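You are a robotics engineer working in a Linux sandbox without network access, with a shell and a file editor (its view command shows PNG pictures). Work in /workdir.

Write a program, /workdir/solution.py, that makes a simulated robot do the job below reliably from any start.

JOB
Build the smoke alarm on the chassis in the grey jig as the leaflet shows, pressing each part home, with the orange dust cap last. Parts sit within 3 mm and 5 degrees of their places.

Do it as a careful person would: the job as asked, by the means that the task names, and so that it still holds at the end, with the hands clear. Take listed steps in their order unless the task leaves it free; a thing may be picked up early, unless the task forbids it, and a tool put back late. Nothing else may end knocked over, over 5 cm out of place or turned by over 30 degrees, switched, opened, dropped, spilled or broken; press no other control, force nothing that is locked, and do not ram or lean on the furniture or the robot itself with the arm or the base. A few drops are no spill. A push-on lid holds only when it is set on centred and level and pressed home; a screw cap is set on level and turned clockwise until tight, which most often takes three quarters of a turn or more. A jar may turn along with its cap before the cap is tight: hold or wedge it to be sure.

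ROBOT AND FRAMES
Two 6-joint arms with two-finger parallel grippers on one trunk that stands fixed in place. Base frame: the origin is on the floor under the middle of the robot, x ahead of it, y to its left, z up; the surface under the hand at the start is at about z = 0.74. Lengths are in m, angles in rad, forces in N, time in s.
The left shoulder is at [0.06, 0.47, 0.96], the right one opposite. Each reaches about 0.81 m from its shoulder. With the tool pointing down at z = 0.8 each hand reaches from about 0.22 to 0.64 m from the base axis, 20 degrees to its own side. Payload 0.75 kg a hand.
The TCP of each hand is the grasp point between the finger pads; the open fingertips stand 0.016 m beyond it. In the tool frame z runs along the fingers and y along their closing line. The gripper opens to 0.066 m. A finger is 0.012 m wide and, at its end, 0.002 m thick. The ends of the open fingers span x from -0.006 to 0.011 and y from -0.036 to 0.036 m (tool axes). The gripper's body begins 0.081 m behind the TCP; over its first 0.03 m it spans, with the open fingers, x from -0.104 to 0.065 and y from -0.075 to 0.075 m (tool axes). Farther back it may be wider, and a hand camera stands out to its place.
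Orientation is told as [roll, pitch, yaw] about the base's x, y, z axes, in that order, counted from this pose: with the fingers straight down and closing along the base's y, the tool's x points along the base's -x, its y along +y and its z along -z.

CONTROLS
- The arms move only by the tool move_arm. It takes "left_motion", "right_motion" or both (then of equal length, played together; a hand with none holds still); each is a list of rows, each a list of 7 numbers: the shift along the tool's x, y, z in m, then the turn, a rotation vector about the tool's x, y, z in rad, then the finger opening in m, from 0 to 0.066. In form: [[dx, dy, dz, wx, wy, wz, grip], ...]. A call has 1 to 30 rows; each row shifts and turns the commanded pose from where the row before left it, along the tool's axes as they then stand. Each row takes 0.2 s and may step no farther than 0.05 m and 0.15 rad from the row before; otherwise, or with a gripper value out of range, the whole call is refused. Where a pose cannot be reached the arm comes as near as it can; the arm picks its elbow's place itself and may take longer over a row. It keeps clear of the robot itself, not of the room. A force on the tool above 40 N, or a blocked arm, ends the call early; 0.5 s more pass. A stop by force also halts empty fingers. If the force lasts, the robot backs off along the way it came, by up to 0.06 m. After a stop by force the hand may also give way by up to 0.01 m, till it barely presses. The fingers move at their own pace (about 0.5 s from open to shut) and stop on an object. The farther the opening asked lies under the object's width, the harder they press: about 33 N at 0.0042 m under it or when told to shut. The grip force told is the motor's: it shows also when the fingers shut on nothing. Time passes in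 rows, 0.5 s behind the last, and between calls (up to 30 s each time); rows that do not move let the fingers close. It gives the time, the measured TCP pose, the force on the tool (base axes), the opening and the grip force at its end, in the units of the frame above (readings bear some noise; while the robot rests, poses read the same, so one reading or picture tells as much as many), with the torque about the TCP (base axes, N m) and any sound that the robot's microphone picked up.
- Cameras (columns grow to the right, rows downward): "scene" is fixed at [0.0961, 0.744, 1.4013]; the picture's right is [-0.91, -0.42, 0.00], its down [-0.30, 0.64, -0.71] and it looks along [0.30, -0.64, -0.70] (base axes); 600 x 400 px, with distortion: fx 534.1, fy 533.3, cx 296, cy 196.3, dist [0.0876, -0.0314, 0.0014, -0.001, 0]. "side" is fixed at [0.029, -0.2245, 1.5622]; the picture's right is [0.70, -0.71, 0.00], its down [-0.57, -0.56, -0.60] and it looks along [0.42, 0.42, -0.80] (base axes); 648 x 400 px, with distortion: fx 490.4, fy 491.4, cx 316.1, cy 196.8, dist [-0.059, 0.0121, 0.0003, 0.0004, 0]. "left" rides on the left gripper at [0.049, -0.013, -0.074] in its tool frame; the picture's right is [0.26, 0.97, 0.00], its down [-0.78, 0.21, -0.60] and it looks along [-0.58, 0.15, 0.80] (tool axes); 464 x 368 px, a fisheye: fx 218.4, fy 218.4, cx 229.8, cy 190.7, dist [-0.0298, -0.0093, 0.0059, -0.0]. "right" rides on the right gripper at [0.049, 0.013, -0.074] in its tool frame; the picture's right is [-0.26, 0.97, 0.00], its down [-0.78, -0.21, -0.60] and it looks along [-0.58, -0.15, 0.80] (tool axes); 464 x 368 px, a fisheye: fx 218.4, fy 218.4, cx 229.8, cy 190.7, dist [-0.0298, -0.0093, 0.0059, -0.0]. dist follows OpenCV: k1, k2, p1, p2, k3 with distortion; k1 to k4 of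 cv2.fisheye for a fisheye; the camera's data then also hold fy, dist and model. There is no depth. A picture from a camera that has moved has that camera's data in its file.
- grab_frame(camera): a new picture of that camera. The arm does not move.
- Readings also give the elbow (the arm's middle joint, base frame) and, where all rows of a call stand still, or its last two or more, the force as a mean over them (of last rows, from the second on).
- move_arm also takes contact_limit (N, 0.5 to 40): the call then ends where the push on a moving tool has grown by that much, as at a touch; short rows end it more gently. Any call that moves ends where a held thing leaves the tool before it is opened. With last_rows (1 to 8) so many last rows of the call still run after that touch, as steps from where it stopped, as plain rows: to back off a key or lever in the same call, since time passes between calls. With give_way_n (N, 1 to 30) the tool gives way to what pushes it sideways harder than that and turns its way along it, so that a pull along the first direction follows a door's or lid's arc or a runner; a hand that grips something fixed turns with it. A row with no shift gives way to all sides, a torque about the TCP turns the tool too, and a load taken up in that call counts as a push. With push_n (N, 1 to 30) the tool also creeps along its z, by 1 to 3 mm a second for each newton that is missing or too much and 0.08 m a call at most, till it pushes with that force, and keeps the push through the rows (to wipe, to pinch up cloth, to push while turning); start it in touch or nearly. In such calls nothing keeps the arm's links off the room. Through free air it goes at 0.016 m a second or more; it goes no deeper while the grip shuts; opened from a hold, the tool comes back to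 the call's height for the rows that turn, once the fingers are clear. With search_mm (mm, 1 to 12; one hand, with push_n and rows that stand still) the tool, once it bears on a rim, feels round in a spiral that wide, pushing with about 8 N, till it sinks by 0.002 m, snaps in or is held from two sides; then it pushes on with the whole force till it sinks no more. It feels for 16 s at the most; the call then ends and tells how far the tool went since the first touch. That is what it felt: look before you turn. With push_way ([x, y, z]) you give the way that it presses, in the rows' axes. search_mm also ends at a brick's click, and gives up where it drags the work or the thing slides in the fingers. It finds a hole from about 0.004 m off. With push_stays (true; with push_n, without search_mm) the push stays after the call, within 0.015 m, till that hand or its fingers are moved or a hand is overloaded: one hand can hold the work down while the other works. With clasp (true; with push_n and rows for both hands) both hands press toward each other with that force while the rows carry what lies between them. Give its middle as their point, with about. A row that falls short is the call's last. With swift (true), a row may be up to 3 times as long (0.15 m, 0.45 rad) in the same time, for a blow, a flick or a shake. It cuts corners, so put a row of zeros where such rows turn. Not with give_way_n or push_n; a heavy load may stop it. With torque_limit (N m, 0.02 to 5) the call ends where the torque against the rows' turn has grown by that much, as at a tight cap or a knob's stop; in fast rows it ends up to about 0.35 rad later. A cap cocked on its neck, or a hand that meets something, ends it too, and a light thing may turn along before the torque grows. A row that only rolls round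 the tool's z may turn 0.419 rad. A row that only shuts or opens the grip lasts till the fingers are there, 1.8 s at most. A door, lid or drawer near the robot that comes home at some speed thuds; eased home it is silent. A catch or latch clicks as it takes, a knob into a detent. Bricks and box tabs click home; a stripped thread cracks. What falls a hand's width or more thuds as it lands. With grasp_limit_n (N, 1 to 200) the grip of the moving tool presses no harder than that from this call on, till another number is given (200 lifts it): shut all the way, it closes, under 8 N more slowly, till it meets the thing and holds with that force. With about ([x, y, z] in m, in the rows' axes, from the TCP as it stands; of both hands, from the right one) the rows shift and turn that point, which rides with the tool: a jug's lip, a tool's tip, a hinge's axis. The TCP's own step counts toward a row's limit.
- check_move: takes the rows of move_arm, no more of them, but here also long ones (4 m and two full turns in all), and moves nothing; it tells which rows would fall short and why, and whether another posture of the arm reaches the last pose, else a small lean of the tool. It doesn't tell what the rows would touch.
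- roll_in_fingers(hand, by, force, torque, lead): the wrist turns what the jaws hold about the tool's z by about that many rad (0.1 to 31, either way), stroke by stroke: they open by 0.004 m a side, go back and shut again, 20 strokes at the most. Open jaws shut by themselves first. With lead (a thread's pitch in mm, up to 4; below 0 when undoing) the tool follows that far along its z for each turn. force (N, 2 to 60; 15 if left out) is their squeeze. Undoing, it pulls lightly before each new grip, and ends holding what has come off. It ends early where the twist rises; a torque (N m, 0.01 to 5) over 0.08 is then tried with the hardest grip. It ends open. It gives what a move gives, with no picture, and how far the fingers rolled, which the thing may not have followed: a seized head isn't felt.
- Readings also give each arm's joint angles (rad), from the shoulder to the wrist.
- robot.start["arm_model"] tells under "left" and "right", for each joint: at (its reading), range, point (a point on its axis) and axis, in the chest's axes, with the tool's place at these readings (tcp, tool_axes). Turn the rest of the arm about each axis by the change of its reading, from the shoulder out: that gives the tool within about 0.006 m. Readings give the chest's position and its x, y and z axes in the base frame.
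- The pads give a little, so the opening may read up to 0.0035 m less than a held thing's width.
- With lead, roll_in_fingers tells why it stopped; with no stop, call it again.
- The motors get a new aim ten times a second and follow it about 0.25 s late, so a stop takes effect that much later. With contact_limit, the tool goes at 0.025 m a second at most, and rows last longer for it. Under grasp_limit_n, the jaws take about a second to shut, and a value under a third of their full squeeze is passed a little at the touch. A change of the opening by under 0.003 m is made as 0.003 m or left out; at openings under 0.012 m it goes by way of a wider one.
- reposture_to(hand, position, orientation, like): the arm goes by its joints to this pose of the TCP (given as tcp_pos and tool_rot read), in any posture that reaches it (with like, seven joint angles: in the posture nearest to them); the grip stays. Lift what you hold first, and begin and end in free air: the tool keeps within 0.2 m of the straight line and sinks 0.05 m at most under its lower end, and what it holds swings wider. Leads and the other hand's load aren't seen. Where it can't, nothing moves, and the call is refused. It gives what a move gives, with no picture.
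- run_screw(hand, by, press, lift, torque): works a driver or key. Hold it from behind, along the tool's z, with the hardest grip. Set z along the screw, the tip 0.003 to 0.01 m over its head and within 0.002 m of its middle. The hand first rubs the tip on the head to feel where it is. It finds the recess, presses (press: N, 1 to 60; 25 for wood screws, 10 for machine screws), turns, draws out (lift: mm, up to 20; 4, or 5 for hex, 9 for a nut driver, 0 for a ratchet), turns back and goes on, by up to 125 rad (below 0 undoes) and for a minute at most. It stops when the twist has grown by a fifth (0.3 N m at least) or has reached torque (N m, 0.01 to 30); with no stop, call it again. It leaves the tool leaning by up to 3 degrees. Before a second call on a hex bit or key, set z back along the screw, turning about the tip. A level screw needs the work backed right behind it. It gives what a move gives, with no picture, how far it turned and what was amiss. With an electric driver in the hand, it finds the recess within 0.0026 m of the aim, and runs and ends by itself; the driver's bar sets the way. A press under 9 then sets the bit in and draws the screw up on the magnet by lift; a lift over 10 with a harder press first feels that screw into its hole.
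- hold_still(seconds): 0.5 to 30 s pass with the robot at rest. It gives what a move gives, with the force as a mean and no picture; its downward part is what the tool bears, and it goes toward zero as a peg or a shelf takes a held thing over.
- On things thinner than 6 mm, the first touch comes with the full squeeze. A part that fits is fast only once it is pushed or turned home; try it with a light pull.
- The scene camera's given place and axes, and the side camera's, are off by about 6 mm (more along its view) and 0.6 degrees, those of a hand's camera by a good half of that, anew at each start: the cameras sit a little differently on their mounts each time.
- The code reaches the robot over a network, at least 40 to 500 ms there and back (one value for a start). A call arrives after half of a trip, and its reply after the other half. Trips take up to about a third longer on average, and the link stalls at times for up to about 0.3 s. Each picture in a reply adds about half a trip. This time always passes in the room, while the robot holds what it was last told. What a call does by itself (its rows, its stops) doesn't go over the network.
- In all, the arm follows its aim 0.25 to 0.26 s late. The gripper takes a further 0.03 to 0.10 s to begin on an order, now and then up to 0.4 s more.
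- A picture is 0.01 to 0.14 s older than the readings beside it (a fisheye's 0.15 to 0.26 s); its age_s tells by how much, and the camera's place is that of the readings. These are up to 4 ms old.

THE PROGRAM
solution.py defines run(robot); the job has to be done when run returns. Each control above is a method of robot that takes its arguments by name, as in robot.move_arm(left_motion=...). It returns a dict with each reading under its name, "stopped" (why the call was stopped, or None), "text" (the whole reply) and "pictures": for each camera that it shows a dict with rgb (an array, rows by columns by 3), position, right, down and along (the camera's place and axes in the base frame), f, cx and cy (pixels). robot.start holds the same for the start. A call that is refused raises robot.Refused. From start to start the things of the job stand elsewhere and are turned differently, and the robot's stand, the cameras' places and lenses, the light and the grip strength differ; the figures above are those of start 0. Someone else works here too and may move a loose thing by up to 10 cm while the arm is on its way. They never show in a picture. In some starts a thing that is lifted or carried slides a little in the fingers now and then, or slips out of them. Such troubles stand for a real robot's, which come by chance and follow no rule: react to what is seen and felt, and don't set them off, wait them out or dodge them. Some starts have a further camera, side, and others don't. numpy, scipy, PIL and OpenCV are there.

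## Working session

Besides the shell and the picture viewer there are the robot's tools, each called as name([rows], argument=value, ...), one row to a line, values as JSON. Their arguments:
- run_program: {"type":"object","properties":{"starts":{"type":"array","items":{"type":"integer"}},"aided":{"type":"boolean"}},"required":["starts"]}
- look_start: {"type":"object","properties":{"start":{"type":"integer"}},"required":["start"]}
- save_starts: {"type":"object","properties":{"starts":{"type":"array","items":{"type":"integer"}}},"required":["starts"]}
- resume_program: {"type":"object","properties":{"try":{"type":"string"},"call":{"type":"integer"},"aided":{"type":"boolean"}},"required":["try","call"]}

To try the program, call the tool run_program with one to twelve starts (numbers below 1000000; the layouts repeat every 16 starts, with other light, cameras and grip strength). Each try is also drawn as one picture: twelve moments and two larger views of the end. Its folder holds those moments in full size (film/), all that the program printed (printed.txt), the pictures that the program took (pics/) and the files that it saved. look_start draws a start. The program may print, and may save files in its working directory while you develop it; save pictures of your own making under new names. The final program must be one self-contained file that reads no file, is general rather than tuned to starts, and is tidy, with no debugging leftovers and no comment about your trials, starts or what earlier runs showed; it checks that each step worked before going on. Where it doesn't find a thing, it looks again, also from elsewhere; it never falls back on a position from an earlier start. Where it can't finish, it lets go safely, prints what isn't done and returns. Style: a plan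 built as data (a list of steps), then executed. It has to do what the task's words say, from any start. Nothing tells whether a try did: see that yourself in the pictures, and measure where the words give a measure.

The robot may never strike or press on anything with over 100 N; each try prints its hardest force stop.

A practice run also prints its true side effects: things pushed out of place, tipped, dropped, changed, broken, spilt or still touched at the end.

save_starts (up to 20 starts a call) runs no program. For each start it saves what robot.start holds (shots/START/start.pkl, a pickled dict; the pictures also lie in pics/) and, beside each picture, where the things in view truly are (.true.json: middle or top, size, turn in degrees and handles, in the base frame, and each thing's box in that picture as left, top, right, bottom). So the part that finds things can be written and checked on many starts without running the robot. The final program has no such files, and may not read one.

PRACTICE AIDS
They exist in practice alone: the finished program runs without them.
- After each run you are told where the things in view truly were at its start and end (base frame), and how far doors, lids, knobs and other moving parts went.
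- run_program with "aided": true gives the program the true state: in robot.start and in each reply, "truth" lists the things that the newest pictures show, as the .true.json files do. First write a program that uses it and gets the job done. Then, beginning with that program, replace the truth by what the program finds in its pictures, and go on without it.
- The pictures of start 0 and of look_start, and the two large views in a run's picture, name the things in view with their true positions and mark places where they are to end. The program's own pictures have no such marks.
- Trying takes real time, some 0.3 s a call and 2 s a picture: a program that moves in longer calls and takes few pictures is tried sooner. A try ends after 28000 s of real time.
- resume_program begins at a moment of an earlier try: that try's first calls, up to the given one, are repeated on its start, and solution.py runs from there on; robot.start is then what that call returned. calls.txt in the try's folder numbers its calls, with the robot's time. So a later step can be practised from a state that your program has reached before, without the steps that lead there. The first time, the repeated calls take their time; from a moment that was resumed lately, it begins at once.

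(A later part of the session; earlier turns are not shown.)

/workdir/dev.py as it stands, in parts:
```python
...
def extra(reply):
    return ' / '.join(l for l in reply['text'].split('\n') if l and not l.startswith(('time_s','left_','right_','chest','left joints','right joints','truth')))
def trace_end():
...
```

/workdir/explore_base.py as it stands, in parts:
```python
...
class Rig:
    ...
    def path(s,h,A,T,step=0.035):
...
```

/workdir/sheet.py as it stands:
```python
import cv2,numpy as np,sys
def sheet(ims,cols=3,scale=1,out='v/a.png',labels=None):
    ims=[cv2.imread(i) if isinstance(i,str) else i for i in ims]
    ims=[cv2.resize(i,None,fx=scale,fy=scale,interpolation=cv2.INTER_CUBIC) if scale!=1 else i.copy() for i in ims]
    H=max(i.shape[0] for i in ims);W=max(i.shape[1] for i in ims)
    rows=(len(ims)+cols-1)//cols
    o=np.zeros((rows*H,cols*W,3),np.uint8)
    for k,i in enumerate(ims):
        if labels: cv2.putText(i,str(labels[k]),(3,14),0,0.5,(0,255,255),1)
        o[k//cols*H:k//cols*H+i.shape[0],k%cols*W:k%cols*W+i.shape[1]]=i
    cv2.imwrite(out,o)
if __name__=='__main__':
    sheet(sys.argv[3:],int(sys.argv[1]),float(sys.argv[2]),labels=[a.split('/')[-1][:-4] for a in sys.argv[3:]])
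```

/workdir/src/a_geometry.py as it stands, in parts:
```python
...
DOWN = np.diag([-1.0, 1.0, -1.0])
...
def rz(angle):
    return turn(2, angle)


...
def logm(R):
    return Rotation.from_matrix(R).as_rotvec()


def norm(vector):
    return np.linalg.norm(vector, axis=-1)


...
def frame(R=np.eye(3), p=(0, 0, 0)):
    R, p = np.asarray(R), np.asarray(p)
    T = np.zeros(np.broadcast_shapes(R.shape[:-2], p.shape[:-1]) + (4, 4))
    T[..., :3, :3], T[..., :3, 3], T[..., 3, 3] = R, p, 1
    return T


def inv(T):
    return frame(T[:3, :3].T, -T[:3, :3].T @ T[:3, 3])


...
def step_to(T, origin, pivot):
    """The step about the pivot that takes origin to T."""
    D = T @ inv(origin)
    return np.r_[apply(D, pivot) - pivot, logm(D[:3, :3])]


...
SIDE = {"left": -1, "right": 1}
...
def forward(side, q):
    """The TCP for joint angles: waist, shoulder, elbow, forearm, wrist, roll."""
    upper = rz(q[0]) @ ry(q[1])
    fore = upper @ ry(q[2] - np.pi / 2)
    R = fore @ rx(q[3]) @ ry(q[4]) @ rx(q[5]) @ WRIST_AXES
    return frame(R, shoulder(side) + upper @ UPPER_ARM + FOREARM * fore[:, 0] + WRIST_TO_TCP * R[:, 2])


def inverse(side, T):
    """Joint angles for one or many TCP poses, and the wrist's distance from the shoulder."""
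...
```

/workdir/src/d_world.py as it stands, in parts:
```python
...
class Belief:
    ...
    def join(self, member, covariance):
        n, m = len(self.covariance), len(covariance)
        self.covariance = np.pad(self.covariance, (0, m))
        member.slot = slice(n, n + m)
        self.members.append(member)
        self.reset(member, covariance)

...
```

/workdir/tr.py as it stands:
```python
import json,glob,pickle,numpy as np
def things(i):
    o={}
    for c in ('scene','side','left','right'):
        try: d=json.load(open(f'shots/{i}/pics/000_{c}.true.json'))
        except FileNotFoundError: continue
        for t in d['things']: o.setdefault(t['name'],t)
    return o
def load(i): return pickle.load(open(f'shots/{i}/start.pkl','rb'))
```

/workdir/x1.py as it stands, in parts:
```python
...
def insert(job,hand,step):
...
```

```bash
cd /workdir; sed -i "s/'right joints','truth')/'right joints','truth','stops so far')/; s/if e: trace('REPLY',e\[:420\],.*/if e: trace('REPLY',e[:300])/" dev.py; grep -v '  fit' runs/010_start8/trace.txt | sed -n '/AFTER circ/,$p' | cut -c1-150 | tail -n +14 | grep -v "in hand" | head -50; grep ' fit 4[46]' runs/010_start13/trace.txt;  python sheet.py 2 1.5 runs/010_start13/fits/04[46]*
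```

```text
39|181|20 tip at [-2.97 -1.05 -2.47]
39|183|20     mv r 6 [521.1 -56.2 59.1] err [-0.8 -0.9 -1.7] [-0.4 0.3 -0] F [6.5 6.1 -1.7]
40|185|20 AFTER circuit board True [0.56 -0.05 2.09] [0.95 2.27 -1.63]
40|185|20 TRUTH circuit board [520 -60 27] -91 0
40|190|20     mv r 19 [287.2 -189.8 65.3] err [0.8 0.8 2.7] [0.6 -0.1 -0.2] F [4.2 3.9 -1.9]
41|190|21 recognise yellow sensor [0.68 0.62 0.57 0.54 0.53] [[0.9 0.92] [0.89 0.92] [0.9 0.92] [0.68 0.71]]
41|194|21 REPLY right hand out of reach, approached as far as the arm can: row 9 (row 9: the arm would meet the robot's body; short by 0.004 m and 0.0
41|194|21     mv r 13 [280.4 -179.3 38.8] err [4.7 -6.8 10.5] [3.4 13.7 2.7] F [-1.4 -5.9 4.9]
42|194|21 rest yellow sensor [2.7 12.26] -2.33 [-3.71 5.7 0]
42|194|21 TRUTH yellow sensor [299 -206 4] 99 90
42|194|21 est [302.2 -206.45 4.02]
42|194|22 plan yellow sensor right cost 18.21 2.58 via 147 lean 37.45
42|203|22     mv r 17 [278.2 -211.3 19.8] err [-28.8 -17.8 -5.2] [-17.9 6.8 6.9] F [-6.9 5 23.1]
43|206|23     mv r 7 [298.8 -209.7 6.2] err [-9.5 -9.6 -6.5] [-3.1 5.4 -2.4] F [-2.3 4 8.1]
44|208|23     mv r 4 [307.1 -206.2 5] err [0.1 -5.6 0.2] [0.2 1.1 -1.3] F [-6.1 -2.2 8.6]
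44|209|23     mv r 1 [307.3 -205.9 5] err [0.2 -5.4 0.3] [0.2 1 -1.2] F [-6.6 -6.5 19.6]
44|210|23     mv r 1 [307.4 -205.7 5.3] err [0.4 -5.2 0.5] [0 0.6 -0.5] F [-8.1 -9.1 19.2]
45|212|23     mv r 1 [307.6 -205.4 5.8] err [0.7 -4.8 1] [-0.1 0.4 -0.2] F [-15.1 -14.4 21.5]
45|213|23     mv r 1 [307.6 -205.2 5.8] err [0.7 -4.7 1.1] [-0.2 0.2 -0.2] F [-14.1 -16.8 22.2]
45|214|23     mv r 1 [307.6 -205.1 5.6] err [0.7 -4.6 0.9] [-0.2 0.2 -0.2] F [-14.1 -19.2 21.8]
45|216|23 gripped 10.8 hand in part [-5.99 -1.45 13.35]
46|218|23     mv r 4 [323.5 -185.4 25.3] err [13.8 8.4 -9.3] [1.3 -2.1 -1.8] F [-1.3 -0.3 -3.7]
47|223|23 REPLY right hand out of reach, approached as far as the arm can: row 24 (row 24: joint 2 at its end (1 is at the shoulder); short by 0.008 m
47|223|23     mv r 27 [452.3 -260.2 17.6] err [-4.2 29.7 -22.5] [-15.7 6.8 -3.3] F [-17.4 -1.9 14.5]
48|223|23 SLID 5.56
48|226|23     mv r 7 [452 -306.4 16.8] err [-3.7 -12 -0] [-2.1 -2 1.5] F [8 5 -1.3]
48|228|23     mv r 5 [453.8 -306.2 16.3] err [-2.4 -11.7 5.3] [-0.4 1.8 -1.1] F [-14.1 -6.6 18.9]
48|232|23     mv r 7 [458.2 -301.9 41.3] err [4.6 3.9 -15.8] [-0.7 0.3 -0.8] F [0.9 -0.1 -4.5]
49|237|23     mv r 15 [443.5 -296.4 89.8] err [2.2 -8.2 16.8] [2.3 2.2 9.2] F [6.2 0.8 -2.2]
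50|237|24 recognise yellow sensor [0.75 0.73 0.71 0.7 0.67] [[0.92 0.95] [0.92 0.94] [0.94 0.97] [0.94 0.96]]
50|242|24     mv r 14 [434.5 -239.4 30.4] err [-15.2 25.2 5.5] [11.6 8.5 9.2] F [-0.8 -2 1.8]
51|242|24 rest yellow sensor [2.98 2.67] 3.04 [-1.57 -0.33 0]
51|242|24 TRUTH yellow sensor [449 -311 14] -120 0
51|242|24 est [452.43 -311.83 13.94]
51|242|26 plan yellow sensor right cost 26.6 2.81 via 470 lean 45.04
51|252|26     mv r 20 [422 -337.6 12.9] err [-41.8 -39.2 -8.4] [-28.3 11.3 -4.5] F [1.9 0.7 1.9]
52|256|26     mv r 11 [461.1 -306.7 17.7] err [4.6 -2.4 -10] [-4.3 0.4 -3] F [9.1 1.6 -3.5]
53|256|26 pick failed
53|259|26     mv r 10 [496.2 -287.5 70] err [8.1 -3.8 1.8] [2.8 2.6 6.4] F [7.9 2.8 -1.8]
54|259|27 recognise yellow sensor [0.64 0.63 0.63 0.63 0.62] [[0.85 0.97] [0.85 0.97] [0.86 0.99] [0.86 0.99]]
54|264|27     mv r 16 [436.7 -252.7 71.2] err [-30.5 11.6 27] [11.2 8.3 8.4] F [5.9 3.7 -2.9]
55|264|27 rest yellow sensor [2.76 0.88] 3.95 [-0.77 0.75 0]
55|264|27 TRUTH yellow sensor [464 -281 12] -105 90
55|264|27 est [467.29 -281.5 11.97]
55|264|28 no plan
44|168|19   fit 44 chassis  px 2.14 e 0.9 c 0.79 d [-0.2 0.4 -0.4] [-0.4 -0.5 0.1]
44|168|20   fit 44 circuit board  px 10.45 e 0.78 c 0.94 d [1.7 -3.1 5.1] [4.9 1 2.7]
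46|194|20   fit 46 chassis  px 1.95 e 0.89 c 0.89 d [0.6 -0.5 0] [0.3 0.4 -0.2]
46|194|21   fit 46 circuit board  px 3.33 e 0.82 c 0.98 d [-0.1 -1 1.3] [2.5 0.1 0.5]
```

View /workdir/v/a.png

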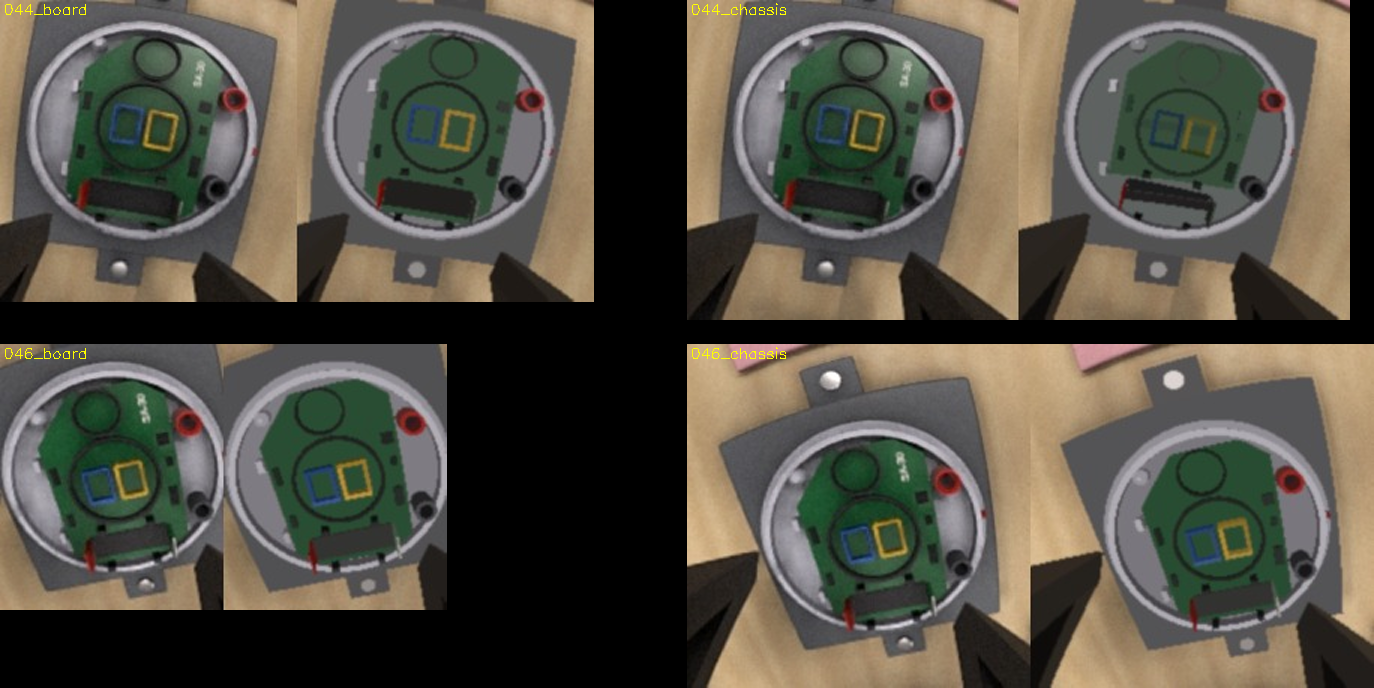

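View /workdir/runs/010_start8/film.png

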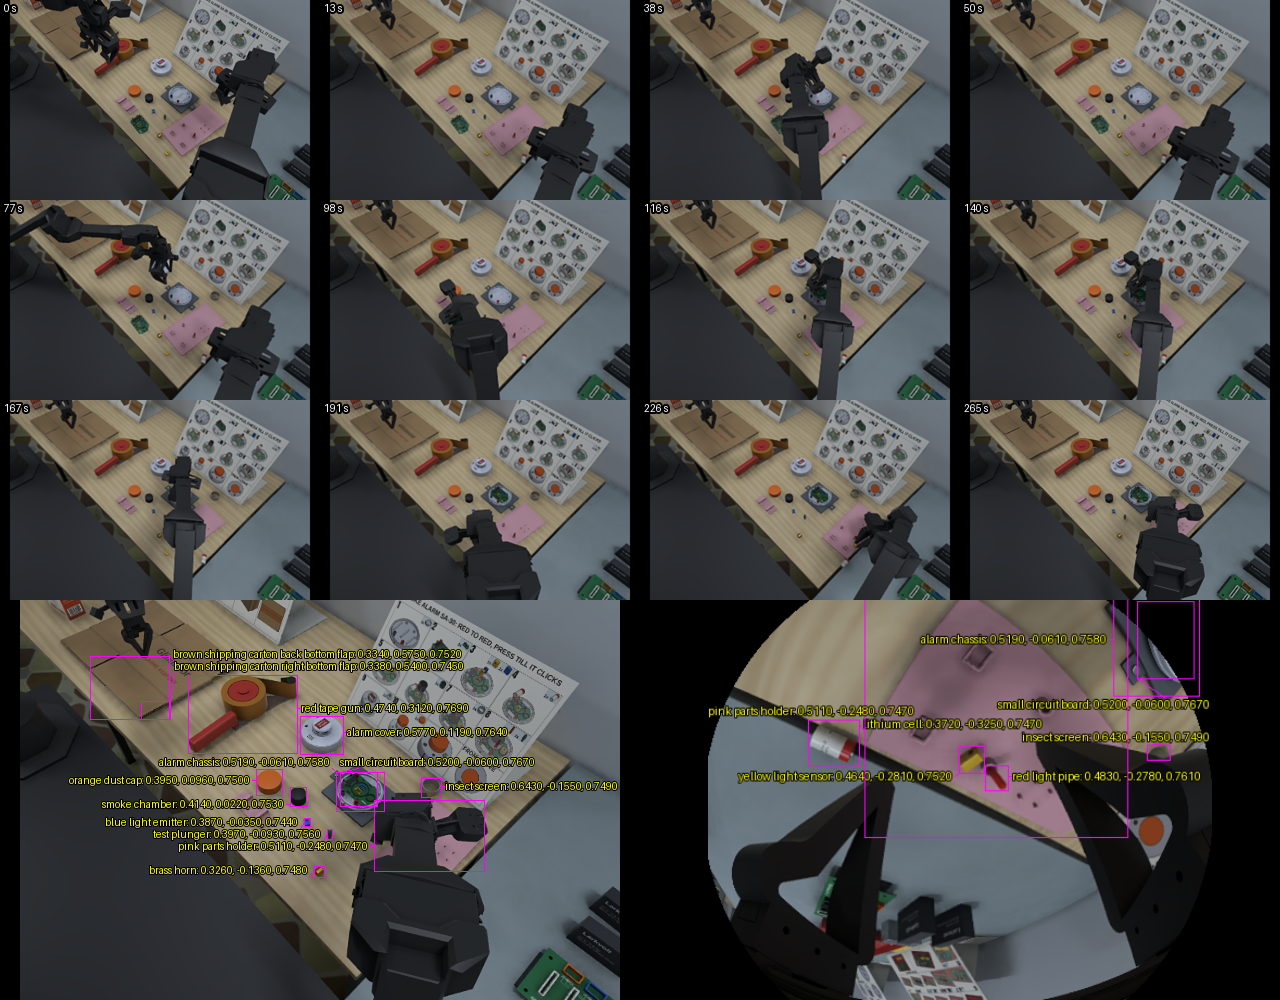

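```bash
cd /workdir; grep REPLY runs/010_start8/trace.txt | grep -v snap | cut -c1-500; python - <<'E'
import pickle,sys,numpy as np
sys.path.insert(0,'src')
from a_geometry import *
np.set_printoptions(precision=2,suppress=True,linewidth=190)
M=pickle.load(open('runs/010_start8/moves.pkl','rb'))
for m in M:
    if norm(m['after']-m['goal'])>.06:
        T=forward(m['side'],m['goal']); print(m['side'],m['before'],m['goal'],m['after'],T[:3,3],T[:3,2],T[:3,0],inverse(m['side'],T)[1].round(3)); 
import tr
s=tr.load(0); print(s['arm_model']['right']); print([k for k in s])
E
```

```text
41|194|21 REPLY right hand out of reach, approached as far as the arm can: row 9 (row 9: the arm would meet the robot's body; short by 0.004 m and 0.07 rad) [right hand out of reach, approached as far as the arm can right joints allow a turn about the tool's z of]
47|223|23 REPLY right hand out of reach, approached as far as the arm can: row 24 (row 24: joint 2 at its end (1 is at the shoulder); short by 0.008 m and 0.122 rad) [right hand out of reach, approached as far as the arm can right joints allow a turn about the tool's z of]
right [ 0.89  0.29  2.06  0.    0.81 -1.68] [ 1.26  0.61  1.86 -0.66  1.13 -0.62] [ 1.15  0.51  1.88 -0.45  1.07 -0.96] [ 0.27 -0.17  0.78] [ 0.44 -0.45 -0.78] [ 0.52 -0.58  0.62] 0.409
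right [ 1.15  0.52  1.88 -0.46  1.07 -0.96] [0.65 0.75 1.53 0.28 1.48 0.42] [0.76 0.91 1.39 0.15 1.73 0.57] [ 0.32 -0.21  0.79] [-0.61 -0.12 -0.79] [-0.78 -0.07  0.62] 0.476
right [0.76 0.92 1.38 0.15 1.73 0.58] [0.65 0.79 1.53 0.28 1.44 0.41] [0.63 0.85 1.5  0.3  1.52 0.43] [ 0.32 -0.21  0.77] [-0.61 -0.12 -0.79] [-0.78 -0.08  0.62] 0.477
right [0.66 0.81 1.51 0.28 1.42 0.4 ] [0.66 0.75 1.52 0.28 1.47 0.42] [0.65 0.77 1.49 0.29 1.43 0.43] [ 0.32 -0.2   0.79] [-0.59 -0.11 -0.8 ] [-0.79 -0.09  0.6 ] 0.478
right [0.65 0.78 1.48 0.29 1.43 0.43] [ 0.16  1.09  0.99  0.54  1.88 -2.49] [ 0.26  1.21  0.79  0.52  1.97 -2.12] [ 0.46 -0.31  0.79] [-0.73  0.38 -0.56] [ 0.46 -0.32 -0.83] 0.559
right [ 0.26  1.22  0.77  0.52  1.97 -2.12] [ 0.18  1.06  1.05  0.49  1.79 -2.51] [ 0.18  1.02  1.11  0.43  1.74 -2.53] [ 0.46 -0.3   0.77] [-0.7   0.34 -0.63] [ 0.53 -0.35 -0.77] 0.552
right [ 0.15  1.07  1.05  0.49  1.81 -2.5 ] [ 0.15  0.98  1.08  0.49  1.86 -2.47] [ 0.16  1.03  1.03  0.5   1.85 -2.45] [ 0.46 -0.32  0.81] [-0.71  0.35 -0.61] [ 0.49 -0.37 -0.79] 0.548
right [ 0.16  1.04  1.02  0.5   1.85 -2.45] [ 0.44  0.43  1.78 -0.    0.95 -1.61] [ 0.4   0.41  1.76  0.06  1.03 -1.84] [ 0.44 -0.29  0.83] [-0.02 -0.01 -1.  ] [ 0.46 -0.89  0.  ] 0.427
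right [ 0.4   0.41  1.75  0.06  1.03 -1.84] [ 0.76  0.76  1.51 -0.6   1.29 -0.73] [ 0.73  0.68  1.57 -0.42  1.14 -1.01] [ 0.44 -0.26  0.79] [ 0.16 -0.6  -0.78] [ 0.15 -0.77  0.62] 0.481
right [ 0.73  0.69  1.56 -0.42  1.14 -1.  ] [0.16 0.94 1.15 0.44 1.72 0.62] [0.22 1.03 1.14 0.2  1.81 1.02] [ 0.46 -0.32  0.8 ] [-0.64  0.32 -0.7 ] [-0.59  0.38  0.71] 0.538
right [0.22 1.03 1.14 0.2  1.81 1.03] [0.17 0.99 1.14 0.43 1.69 0.6 ] [0.17 1.01 1.12 0.41 1.68 0.69] [ 0.46 -0.32  0.78] [-0.64  0.31 -0.7 ] [-0.59  0.37  0.71] 0.54
right [0.17 1.01 1.11 0.41 1.68 0.69] [0.38 0.65 1.42 0.03 1.22 0.41] [0.35 0.69 1.34 0.08 1.29 0.25] [ 0.49 -0.29  0.82] [-0.14 -0.02 -0.99] [-0.99  0.05  0.14] 0.497
right [0.35 0.69 1.34 0.08 1.29 0.26] [ 0.62  0.53  1.75 -0.54  0.89  1.81] [ 0.58  0.41  1.83 -0.2   0.83  1.41] [ 0.46 -0.28  0.81] [ 0.27 -0.3  -0.91] [-0.61  0.68 -0.4 ] 0.432
{'at': [0.93113, 0.40527, 0.0, 1.18141, 0.0007, 1.57551, 0.92555], 'range': [[-3.05433, 3.05433], [-1.81514, 1.22173], [0.0, 0.0], [0.03491, 3.10669], [-3.05433, 3.05433], [-1.8326, 2.19911], [-3.05433, 3.05433]], 'point': [[0.06, -0.47, -0.0481], [0.06, -0.47, 0.0], [0.06, -0.47, 0.0], [0.1633, -0.3312, 0.2522], [0.2827, -0.1707, 0.249], [0.3423, -0.0905, 0.2474], [0.341, -0.0922, 0.1427]], 'axis': [[0.0, 0.0, 1.0], [-0.8023, 0.5969, 0.0], [0.0, 0.0, 0.0], [-0.8023, 0.5969, 0.0], [0.5969, 0.8022, -0.016], [-0.8023, 0.5969, 0.0006], [-0.0128, -0.0162, -0.9998]], 'slides': [False, False, False, False, False, False, False], 'tcp': [0.3399, -0.0938, 0.0477], 'tool_axes': [[-0.9999, -0.0046, 0.0121], [-0.0048, 0.9999, -0.0161], [-0.0121, -0.0162, -0.9998]]}
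['stopped', 'text', 'time_s', 'left_tcp_pos', 'left_tool_rot', 'left_ft_force', 'left_wrist_torque', 'left_finger_gap', 'left_finger_force', 'left_joint angles', 'left_elbow', 'right_tcp_pos', 'right_tool_rot', 'right_ft_force', 'right_wrist_torque', 'right_finger_gap', 'right_finger_force', 'right_joint angles', 'right_elbow', 'chest position', 'chest axes', 'pictures', 'arm_model']
```

```bash
cd /workdir; cat > t11.py <<'E'
import pickle,sys,numpy as np,glob
sys.path.insert(0,'src')
from a_geometry import *
np.set_printoptions(precision=1,suppress=True,linewidth=190,sign=' ')
M=pickle.load(open(f'runs/{sys.argv[1]}/moves.pkl','rb'))
f=lambda v:' '.join('%5.1f'%x for x in v*1e3)
for a,m in list(zip(M,M[1:]))[int(sys.argv[2]):int(sys.argv[3])]:
    R=rz(m['goal'][0]).T; P=lambda q:R@(forward(m['side'],q)@frame(p=(0,0,.016)))[:3,3]
    print('want',f(m['goal']-m['before']),'|cmd',f(m['c1']-m['c0']),'|got',f(m['after']-m['before']),'|want',f(P(m['goal'])-P(m['before'])),'err',f(P(m['after'])-P(m['goal'])),'creep',f(P(m['before'])-P(a['after'])))
print(m['goal'])
E
python t11.py 010_start13 24 42
```

```text
want   1.8   1.2   0.2  -3.6   2.5  -1.4 |cmd   2.0   1.9   0.0  -3.9   3.7  -7.9 |got   1.1   2.0  -2.8  -1.4   7.9   0.6 |want  -0.7   0.3  -0.6 err  -0.3  -0.2   0.3 creep  -0.2   0.3  -0.4
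want   1.4   1.0   0.2  -6.3  -2.9  -0.0 |cmd   2.0  -0.1   0.0  -4.8  -7.2   0.0 |got   1.7   5.5  -4.0  -8.1   3.8   1.2 |want   0.6  -0.2  -0.3 err  -0.7  -0.4  -1.3 creep  -0.3   0.7  -0.2
want   0.5  -2.0  -0.4  -3.4  -2.5   3.3 |cmd   0.0 -29.3   0.0  -2.5  -3.1  11.6 |got  -0.1  -2.1  -4.8  -3.0  -2.5   1.9 |want   1.2  -0.3   1.4 err   1.5  -0.3   1.3 creep  -0.4   0.4  -0.2
want   0.6   2.4   0.5  -2.9   2.4   3.7 |cmd   1.2  27.3   0.0  -2.5   2.5   3.4 |got   1.2   2.1  -4.1  -3.7   1.8   4.5 |want  -1.0  -0.2  -1.3 err   1.8   0.2   1.5 creep  -0.6   0.5  -0.1
want   0.1   2.7   0.5  -3.5   3.0   1.7 |cmd   0.0  -0.2   0.0  -3.0  -1.0   1.9 |got   0.4   1.6  -2.8  -1.1   2.4   1.0 |want  -1.2  -0.6  -1.5 err   1.4   0.6   1.4 creep  -0.6   0.2  -0.0
want   0.4  11.2   2.0  -7.5  -7.3   7.1 |cmd   0.0   9.4   6.1  -5.5 -14.1   6.1 |got   1.0   4.6   3.8  -9.6 -13.6   8.0 |want  -1.0  -0.8  -6.2 err   2.0   0.2   3.2 creep  -0.5   0.2  -0.3
want  -0.0 -13.9  -2.9   3.5  16.0  -6.3 |cmd   0.0 -48.3 -10.4   7.9  12.4 -13.7 |got   0.7 -17.4  -5.5   7.0  20.3  -7.1 |want   0.1   0.0   8.0 err   0.6   0.8   2.4 creep  -0.4   0.7  -0.3
want  -1.8  11.8   2.7  -3.4  -3.7   3.2 |cmd  -6.9  35.6  11.5  -5.0  -3.3  10.4 |got  -0.1   8.4   1.2  -0.6  -6.0   1.5 |want  -2.3  -1.4  -7.0 err   1.6   1.5   2.2 creep   0.0   0.0   0.0
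want  -2.8   6.1   1.2  -4.3  -1.8   4.3 |cmd  -1.5   3.0   4.6  -3.2  -5.6   4.2 |got  -0.9   3.6   0.3 -10.3  -2.0   7.4 |want  -1.2  -2.2  -3.5 err   1.1   0.0   1.9 creep  -0.4   0.5  -0.1
want  -2.1   2.4   0.4   4.0   0.2  -1.7 |cmd  -0.9   1.1   0.0   6.9   0.0  -8.4 |got  -0.3   0.4   2.7   1.3  -3.2   0.5 |want  -0.9  -0.5  -1.6 err   0.5   0.7   0.6 creep  -0.3   0.4  -0.5
want  -0.9   0.5   0.0  -2.0   0.4   1.2 |cmd  -0.4   0.0   0.0  -6.3   0.0   8.8 |got  -3.0   0.5  -0.9   1.3   2.0   2.4 |want  -0.2  -0.9  -0.2 err  -0.2  -0.6   0.1 creep  -0.1   0.2  -0.5
want   2.8   0.0  -0.0  -6.3  -0.5   2.7 |cmd   9.6   0.0   0.0  -3.7   0.0   1.4 |got   2.6   4.5  -4.0  -8.3   6.8   2.0 |want   0.4   0.4   0.3 err  -0.9  -0.7  -1.3 creep  -0.4   0.2  -0.4
want  -0.7  -3.1  -0.6   3.4  -1.5   0.7 |cmd  -8.7 -28.8   0.0   8.4  -6.4  -1.1 |got  -0.5   1.3  -4.9   1.0  -5.1   2.7 |want   1.0   0.2   1.7 err   1.5  -0.2  -1.0 creep  -0.3   0.4  -0.1
want  -1.3   6.7   1.1   1.2  -2.6   0.4 |cmd  -0.6  34.2   8.0  -4.6  -7.1   0.7 |got  -0.5   4.7   8.6   1.0  -5.9   0.9 |want  -1.2  -0.4  -3.9 err  -1.6   0.5  -1.0 creep  -0.2   0.5  -0.1
want  -0.0  12.2   1.4  -3.1 -12.9   5.3 |cmd   0.0   9.6   9.9  -1.6 -16.5   3.6 |got   0.3   4.9  -1.8  -8.3 -11.4   9.6 |want  -0.1  -0.0  -6.7 err   2.4  -0.8   5.1 creep  -0.4   0.0  -0.1
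want   0.0 -66.6 -19.8   7.1  85.7 -12.8 |cmd   0.0 -82.2 -23.8  11.4  83.8 -19.8 |got  -0.6 -64.7 -22.4  10.7  97.2 -15.6 |want   0.3   0.2  39.9 err  -1.9   0.2  -0.6 creep  -1.1   7.2  -4.6
want -93.6 222.8 -348.1 118.0 255.6 252.0 |cmd -99.4 245.8 -338.0 115.0 245.4 259.7 |got -94.8 221.1 -338.9 115.4 252.6 254.3 |want  19.5 -29.0 -26.1 err  -1.8  -1.2  -1.6 creep   3.1  -0.0   2.8
want   0.8  10.0   3.6   2.1 -22.1  -4.8 |cmd   9.3   9.1   6.5   3.3 -24.6 -14.3 |got   2.4  12.2  -5.9   2.4 -21.3  -3.9 |want   1.8   0.9  -6.7 err   2.4   1.0   1.5 creep  -0.1   0.5  -0.3
[-0.6  1.   0.9  0.   1.3 -1.7]
```

```bash
cd /workdir; cat > t12.py <<'E'
import pickle,sys,numpy as np,glob
sys.path.insert(0,'src')
import a_geometry as G
from a_geometry import *
from scipy.optimize import least_squares
import tr
np.set_printoptions(precision=3,suppress=True,linewidth=190)
def conv(a): return np.array([a[0]*1,a[1],a[3],-a[4],a[5],-a[6]])
D=[]
for i in range(16):
    s=tr.load(i)
    for side in SIDE:
        p=s['pictures'][side]; C=frame(Rotation.from_matrix(np.array([p['right'],p['down'],p['along']]).T).as_matrix(),p['position'])
        T=frame(Rotation.from_euler('xyz',s[side+'_tool_rot']).as_matrix()@DOWN,s[side+'_tcp_pos'])
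        m=s['arm_model'][side]; P=np.array(m['point'])
        D.append((side,np.array(m['at']),np.array(s[side+'_joint angles']),T,C,m,np.array(s['chest position'])))
        if i<2: print(side,m['at'],s[side+'_joint angles'],inverse(side,T)[0],s['chest position'])
for side in SIDE:
    L=[];E=[];E2=[];E3=[]
    for sd,at,ja,T,C,m,ch in D:
        if sd!=side: continue
        P=np.array(m['point']); L.append([norm(P[3]-P[1]),norm(P[5]-P[3]),norm(m['tcp']-P[5]),*(P[1]+ch)])
        sg=np.sign(inverse(side,T)[0][0]*at[0]); q=conv(at); q[0]*=sg; q[3]*=-SIDE[side]; q[5]*=-SIDE[side]
        F=forward(side,q); M=inv(F)@C; E.append(np.r_[M[:3,3],logm(M[:3,:3])]); E2.append(step_to(T,F,F[:3,3])); M=inv(T)@C; E3.append(np.r_[M[:3,3],logm(M[:3,:3])])
    print(side,'links',np.mean(L,0)*1e3,np.std(L,0)*1e3); print(' mount',np.mean(E,0)*1e3,np.std(E,0)*1e3); print(' tcp-fk',np.mean(E2,0)*1e3,np.std(E2,0)*1e3); print(' mount from tcp',np.mean(E3,0)*1e3,np.std(E3,0)*1e3)
    print(' ja-at',np.std([d[2]-d[1] for d in D],0)*1e3)
E
python t12.py
```

```text
left [0.59952, 0.23981, 0.0, 1.51791, 0.0, 1.40621, 0.59533] [0.6, 0.239, 0.0, 1.518, 0.0, 1.407, 0.595] [-0.6    0.238  1.521  0.     1.404 -0.596] [0.0, -0.0, 0.9598]
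right [0.93113, 0.40527, 0.0, 1.18141, 0.0007, 1.57551, 0.92555] [0.93, 0.405, 0.0, 1.182, 0.0, 1.576, 0.925] [ 0.931  0.403  1.184 -0.     1.574  0.926] [0.0, -0.0, 0.9598]
left [0.72187, 0.19757, 0.0, 1.54305, 0.00157, 1.42279, 0.71855] [0.723, 0.197, 0.0, 1.543, 0.002, 1.422, 0.719] [-0.722  0.197  1.544 -0.001  1.424 -0.72 ] [0.0002, -0.0002, 0.96]
right [1.0547, 0.27018, 0.0, 1.23639, 0.00209, 1.65405, 1.04964] [1.054, 0.271, 0.0, 1.236, 0.002, 1.655, 1.049] [1.055 0.268 1.239 0.001 1.653 1.05 ] [0.0002, -0.0002, 0.96]
left links [305.86  299.996 199.743  60.025 469.956 959.981] [0.029 0.028 0.023 0.103 0.079 0.081]
 mount [  48.818  -12.456  -73.07  -544.666 -419.22  1263.06 ] [0.23  0.198 0.178 1.269 0.779 0.734]
 tcp-fk [-0.221  0.356  0.076  0.205 -0.858  0.868] [0.178 0.135 0.105 0.588 0.781 0.778]
 mount from tcp [  48.545  -12.755  -73.047 -543.819 -418.917 1264.047] [0.263 0.213 0.194 1.211 0.979 1.016]
 ja-at [0.678 0.513 0.03  0.507 0.558 0.634 0.465]
right links [ 305.85   299.981  199.74    60.025 -470.044  959.981] [0.023 0.026 0.039 0.103 0.079 0.081]
 mount [  48.79    12.919  -73.507 -449.161 -583.585 1759.638] [0.712 0.655 0.152 1.378 0.94  0.719]
 tcp-fk [-0.231 -0.305  0.062  0.006 -1.171 -0.773] [0.143 0.124 0.114 0.583 0.557 0.717]
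 mount from tcp [  48.481   13.187  -73.51  -448.28  -582.525 1759.035] [0.685 0.626 0.175 1.476 1.018 0.983]
 ja-at [0.678 0.513 0.03  0.507 0.558 0.634 0.465]
```

```bash
cd /workdir; python - <<'E'
import tr,numpy as np,collections
S=collections.defaultdict(list)
for i in range(16):
    for n,t in tr.things(i).items():
        S[n].append((tuple(round(x*1e3,1) for x in t['size']),t.get('tilt')))
for n,v in S.items():
    if len(v)>9: print(n,collections.Counter(s for s,t in v if not t).most_common(3))
print(tr.things(13)['small circuit board'])
E
cat geo.py | cut -c1-220 | head -70; head -30 models1.py | cut -c1-220
```

```text
insect screen [((38.0, 38.0, 19.0), 13)]
test plunger [((9.0, 9.0, 32.0), 16)]
red light pipe [((6.0, 6.0, 31.0), 16)]
small circuit board [((82.0, 55.0, 15.0), 9)]
blue light emitter []
yellow light sensor []
lithium cell [((16.0, 34.0, 16.0), 12)]
brass horn [((16.0, 16.0, 14.0), 14)]
smoke chamber [((34.0, 34.0, 26.0), 16)]
alarm cover [((101.0, 101.0, 49.0), 16)]
orange dust cap [((54.0, 54.0, 21.0), 16)]
pink board rest [((100.0, 40.0, 14.0), 16)]
alarm chassis [((101.0, 101.0, 21.0), 15)]
pink parts holder [((124.0, 236.0, 15.0), 16)]
{'name': 'small circuit board', 'centre': [0.342, 0.131, 0.747], 'size': [0.082, 0.055, 0.015], 'yaw': 173.0, 'tilt': 0, 'foot_top_z': [0.74, 0.754], 'box': [279, 231, 324, 265]}
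import time,sys,json,os
os.environ['OPENBLAS_NUM_THREADS']='1'
from show import *; from models0 import *
cv2.setNumThreads(1)
def refine(build,p,V,fixed,iters=3,psf=0.7,ss=2,step=0.35,prior=1.0,verbose=True,posprior=None):
    "V: list of dict(pic,T,up,others)"
    keys=[k for k in p if k not in fixed]; n=len(keys)
    for it in range(iters):
        S=build(p); A=np.zeros((n,n)); b=np.zeros(n); sc=[]
        alt=[(build({**p,k:p[k]+step/2}),build({**p,k:p[k]-step/2})) for k in keys]
        for v in V:
            pic=v['pic']; oth=v.get('others',[]); pri=v.get('prior',weak(.01,5))
            T,H,s=align(pic,[(S,v['T'])]+oth,{0:pri},v['up'],LEVELS[1:]+LEVELS[2:],psf); v['T']=T=T[0]; sc.append(s[0][0]); v['score']=s[0][0]
            roi=bounds(pic,app(T,points(S)),8); x0,y0,x1,y1=roi
            I=pic['rgb'][y0:y1,x0:x1].astype(np.float32); valid=lens_mask(pic)[y0:y1,x0:x1]
            d,f,sh,cols,ow=render(pic,[(S,T)]+oth,roi,ss,v['up'])
            P,c=paint(I,valid,f,sh,cols,ss,psf,2,0.2)
            cover=shrink((f>0).astype(np.float32),ss); out=(cv2.dilate(cover,np.ones((5,5)))<0.01)&valid
            w=out.astype(np.float32); bg=(blur(I*w[...,None],2.2)+1e-4*I.mean((0,1)))/(blur(w,2.2)+1e-4)[...,None]
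            bg=np.where(out[...,None],I,bg)
            def img(S,T):
                d,f,sh,_,_=render(pic,[(S,T)]+oth,roi,ss,v['up']); f=np.minimum(f,len(c)-1)
                return blur(shrink(c[f]*sh[...,None],ss),psf)+bg*(1-blur(shrink((f>0).astype(np.float32),ss),psf))[...,None]
            r=band(np.where(valid[...,None],I-P,0),0.5); m=cv2.erode(valid.astype(np.uint8),np.ones((7,7)))>0
            m&=cv2.dilate(cover,np.ones((7,7)))>0
            e2=(r*r).sum(-1)[m]; s2=np.median(e2)+2; w=np.repeat(1/(1+e2/(12*s2))/s2,3).astype(np.float32)
            cen=T[:3,3]; J=[band(img(a,T)-img(b_,T),0.5)[m].ravel()/step for a,b_ in alt]
            hs=[.0004]*3+[.0004/np.abs(points(S)).max()]*3
            for k in range(6):
                e=np.eye(6)[k]*hs[k]/2; J.append(band(img(S,moved(T,e,cen))-img(S,moved(T,-e,cen)),0.5)[m].ravel()/hs[k])
            J=np.array(J); Hh=((J*w)@J.T).astype(float)/30; g=((J*w)@r[m].ravel()).astype(float)/30
            Hp=np.linalg.inv(Hh[n:,n:]+pri); A+=Hh[:n,:n]-Hh[:n,n:]@Hp@Hh[n:,:n]; b+=g[:n]-Hh[:n,n:]@Hp@g[n:]
        d=np.clip(1.3*np.linalg.solve(A+np.eye(n)/prior**2,b),-1.2,1.2); sd=np.sqrt(np.diag(np.linalg.inv(A+np.eye(n)/25)))
        for k,x in zip(keys,d): p[k]=round(p[k]+float(x),2)
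        if verbose: print('it',it,'score %.3f'%np.mean(sc),'step %.2f'%np.abs(d).mean(),flush=True)
    if verbose: print(' '.join(f'{k}={p[k]}'+('?' if s>0.3 else '') for k,s in zip(keys,sd)))
    return p
def load_par(m):
    p=dict(PAR[m])
    if os.path.exists(f'par_{m}.json'): p.update({k:v for k,v in json.load(open(f'par_{m}.json')).items() if k in p})
    return p
FIX={'chassis':['R','jh','b0'],'board':['y','t'],'cover':['R','h5']}
if __name__=='__main__':
    m=sys.argv[1]; p=load_par(m); S=BUILD[m](p); V=[]
    for st in (13,8,11):
        L=pickle.load(open(f'runs/006_start{st}/log.pkl','rb')); TT=things(st)
        for i,l in enumerate(L):
            if l['tag']!=NAME[m]: continue
            pic=l['pic']; C=campose(pic); T0=inv(C)@opose(TT[NAME[m]]); up=C[2,:3]
            T,sc=slide(pic,[(S,T0)],0,up,30); T,H,s=align(pic,[(S,T)],{0:weak(.01,5)},up,LEVELS[:1]+LEVELS)
            V.append(dict(pic=pic,T=T[0],up=up))
    V=V[::int(sys.argv[3])] if len(sys.argv)>3 else V
    p=refine(BUILD[m],p,V,FIX[m],int(sys.argv[2])); json.dump(p,open(f'par_{m}.json','w'))
    ims=[]
    for v in V[::max(1,len(V)//3)][:3]+V[-1:]:
        sh=[]; align(v['pic'],[(BUILD[m](p),v['T'])],{0:weak(.01,5)},v['up'],LEVELS[2:],show=sh)
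        I,P=sh[-1]['I'],sh[-1]['P']; ims+=[np.clip(x[:,:,::-1],0,255).astype(np.uint8) for x in (I*1.3,P*1.3,128+2*band(I-P,0.3))]
    sheet(ims,6,1.2,out=f'v/{m}.png')
from models0 import *
BRASS=(165,125,30); GREY=(62,64,68); ORANGE=(200,85,25); MESH=(80,80,78)
PAR.update({
'sensor':dict(w=6.,d=4.,h=16.,lz=11.,lr=2.),
'cell':dict(r=8.,a=-17.,b=8.,c=16.,n=17.,nr=2.5),
'horn':dict(r=8.,h=14.,hr=2.),
'chamber':dict(r=17.,h=26.),
'screen':dict(ri=17.6,ro=19.,h=19.),
'pipe':dict(r=3.,h=31.,si=3.6,so=5.6,sh=6.),
'plunger':dict(r=4.5,h=32.,rs=3.,hs=11.),
'cap':dict(r=27.,h=21.,c=1.)})
def sensor(p,col=YELLOW):
    g=type('P',(),p); return [box(-g.w,g.w,-g.d,g.d,0,g.h,col),Lathe([(g.lr,0),(0,0)],BLACK,(0,-g.d-.1,g.lz),rx(np.pi/2))]
def cell(p):
    g=type('P',(),p); W=(190,190,192)
    return [Lathe([(0,g.a),(g.r,g.a),(g.r,g.b),(g.r,g.c),(g.nr,g.c),(g.nr,g.n),(0,g.n)],[W,W,RED,RED,STEEL,STEEL])]
def horn(p):
    g=type('P',(),p); return [Lathe([(0,0),(g.r,0),(g.r,g.h),(g.hr,g.h),(0,g.h)],[BRASS]*3+[BLACK])]
def chamber(p):
    g=type('P',(),p); return [Lathe([(0,0),(g.r,0),(g.r,g.h),(0,g.h)],[BLACK,(20,20,22),(40,41,46)])]
def screen(p):
    g=type('P',(),p); return [tube(0,0,g.ri,g.ro,0,g.h,[MESH,(110,105,95),(150,150,150),(90,85,75)])]
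def pipe(p):
    g=type('P',(),p); return [rod(0,0,g.r,0,g.h,(165,30,28)),tube(0,0,g.si,g.so,0,g.sh,(175,120,135))]
def plunger(p):
    g=type('P',(),p); return [Lathe([(0,0),(g.rs,0),(g.rs,g.hs),(g.r,g.hs),(g.r,g.h),(0,g.h)],GREY)]
def cap(p):
    g=type('P',(),p); return [Lathe([(0,0),(g.r,0),(g.r,g.h-g.c),(g.r-g.c,g.h),(0,g.h)],ORANGE)]
BUILD.update(sensor=sensor,emitter=lambda p:sensor(p,BLUE),cell=cell,horn=horn,chamber=chamber,screen=screen,pipe=pipe,plunger=plunger,cap=cap)
PAR['emitter']=PAR['sensor']
```

```bash
cd /workdir; grep -v '  fit' runs/010_start11/trace.txt | sed -n '/^86|/,/^97|/p' | cut -c1-140 | grep -v REPLY; cat > pv.py <<'E'
"pv.py run n n n : the program's pictures by their trace number"
import sys,glob,cv2
from sheet import sheet
F=[f for f in sorted(glob.glob(f'runs/{sys.argv[1]}/pics/*.png'),key=lambda f:int(f.split('/')[-1].split('_')[0])) if not f.split('/')[-1].startswith('000') and ('left' in f or 'right' in f)]
N=[int(a) for a in sys.argv[2:]]
sheet([cv2.convertScaleAbs(cv2.imread(F[n-1]),alpha=1.3) for n in N],3,1,labels=N)
E
python pv.py 010_start11 89 90 92 93 95 100
```

```text
86|363|34 rest blue emitter [0.94 16.98] -1.46 [-0.08 -1.48 0]
86|363|34 TRUTH blue emitter [358 316 4] 20 90
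86|363|34 est [355.26 316.4 4.01]
86|363|34 plan blue emitter left cost 10.66 6.05 via -1 lean 52.52
86|368|35     mv l 12 [351.2 316.5 32.1] err [-0.5 0.1 -1] [-0.2 0.1 0.1] F [-2.7 3.8 2.9]
87|371|35     mv l 8 [351.6 316.6 14.3] err [-0.2 -0 0.3] [-0 0.1 -0.2] F [-3.8 3.7 2.6]
88|373|35     mv l 4 [351.7 316.4 5.5] err [-0.1 -0.4 0.8] [0.1 -0.1 0.1] F [-5 4.1 3.9]
89|375|35     mv l 1 [351.7 316.1 5.5] err [-0.1 -0.7 0.8] [-0.1 -0.3 0.1] F [-3.4 2.9 4.1]
89|376|35 gripped 10.6 hand in part [1.29 -1.43 10.57]
90|378|35     mv l 4 [351.8 315 34.1] err [0.8 -0.4 -0.8] [-0.1 0.1 0] F [3.6 -5 -4.1]
91|378|35 in hand [-0.61 -0.65 0.6] [0.6 0 -0.8]
91|388|35     mv l 39 [469.3 92.7 55.3] err [-2.6 -0.1 -1.7] [0.4 0.5 -0.3] F [-0.6 -0.3 1.9]
92|388|35 in hand [-0.78 -0.62 0.77] [0.61 0.01 -0.79]
92|388|35 OFFSET [-2.91 -0.4 21.43] [0.49 0.57 -0.23]
92|391|35     mv l 5 [472.4 95.1 43.1] err [0.5 2.3 -1.1] [0.3 -0.2 0.3] F [-0.6 1.4 2.9]
93|391|35 SLID 2.91
93|391|35 in hand [-1.4 -0.63 0.84] [0.67 0.01 -0.75]
93|391|35 OFFSET [-0.28 2.27 9.08] [0.58 3.94 0.41]
93|393|35     mv l 4 [472.9 92.6 41.1] err [0.8 -0.3 -0.1] [0 -0 0.2] F [1.3 -0.7 1.5]
94|393|36 SLID 4.13
94|393|36 in hand [-1.97 -0.7 0.49] [0.75 0.01 -0.66]
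94|393|36 OFFSET [-0.42 -0.18 7.04] [0.09 6.22 0.33]
94|396|36     mv l 5 [472.8 93 40.7] err [0.2 0.2 0.7] [-0.3 -0 -0] F [1.7 -0.4 1.9]
95|396|36 SLID 4.74
95|396|36 in hand [-2.01 -0.79 -0.6] [0.81 -0 -0.59]
95|396|36 OFFSET [-1.17 0.26 7.46] [-0.97 5.33 -0.53]
95|398|36     mv l 4 [472.7 92.8 40.2] err [-0.6 0.1 0.8] [-0.2 -0.1 -0.2] F [1.2 -0.6 2.3]
96|398|36 in hand [-1.61 -0.89 -1.49] [0.82 -0.02 -0.57]
96|398|36 OFFSET [-0.59 -0.19 7.67] [-0.84 0.85 -0.57]
96|400|36     mv l 1 [474.2 91.6 43.3] err [0.6 -1.1 4.8] [-0.3 -0.1 0] F [-2.4 6.6 9.9]
97|400|36 SLID 3.15
```

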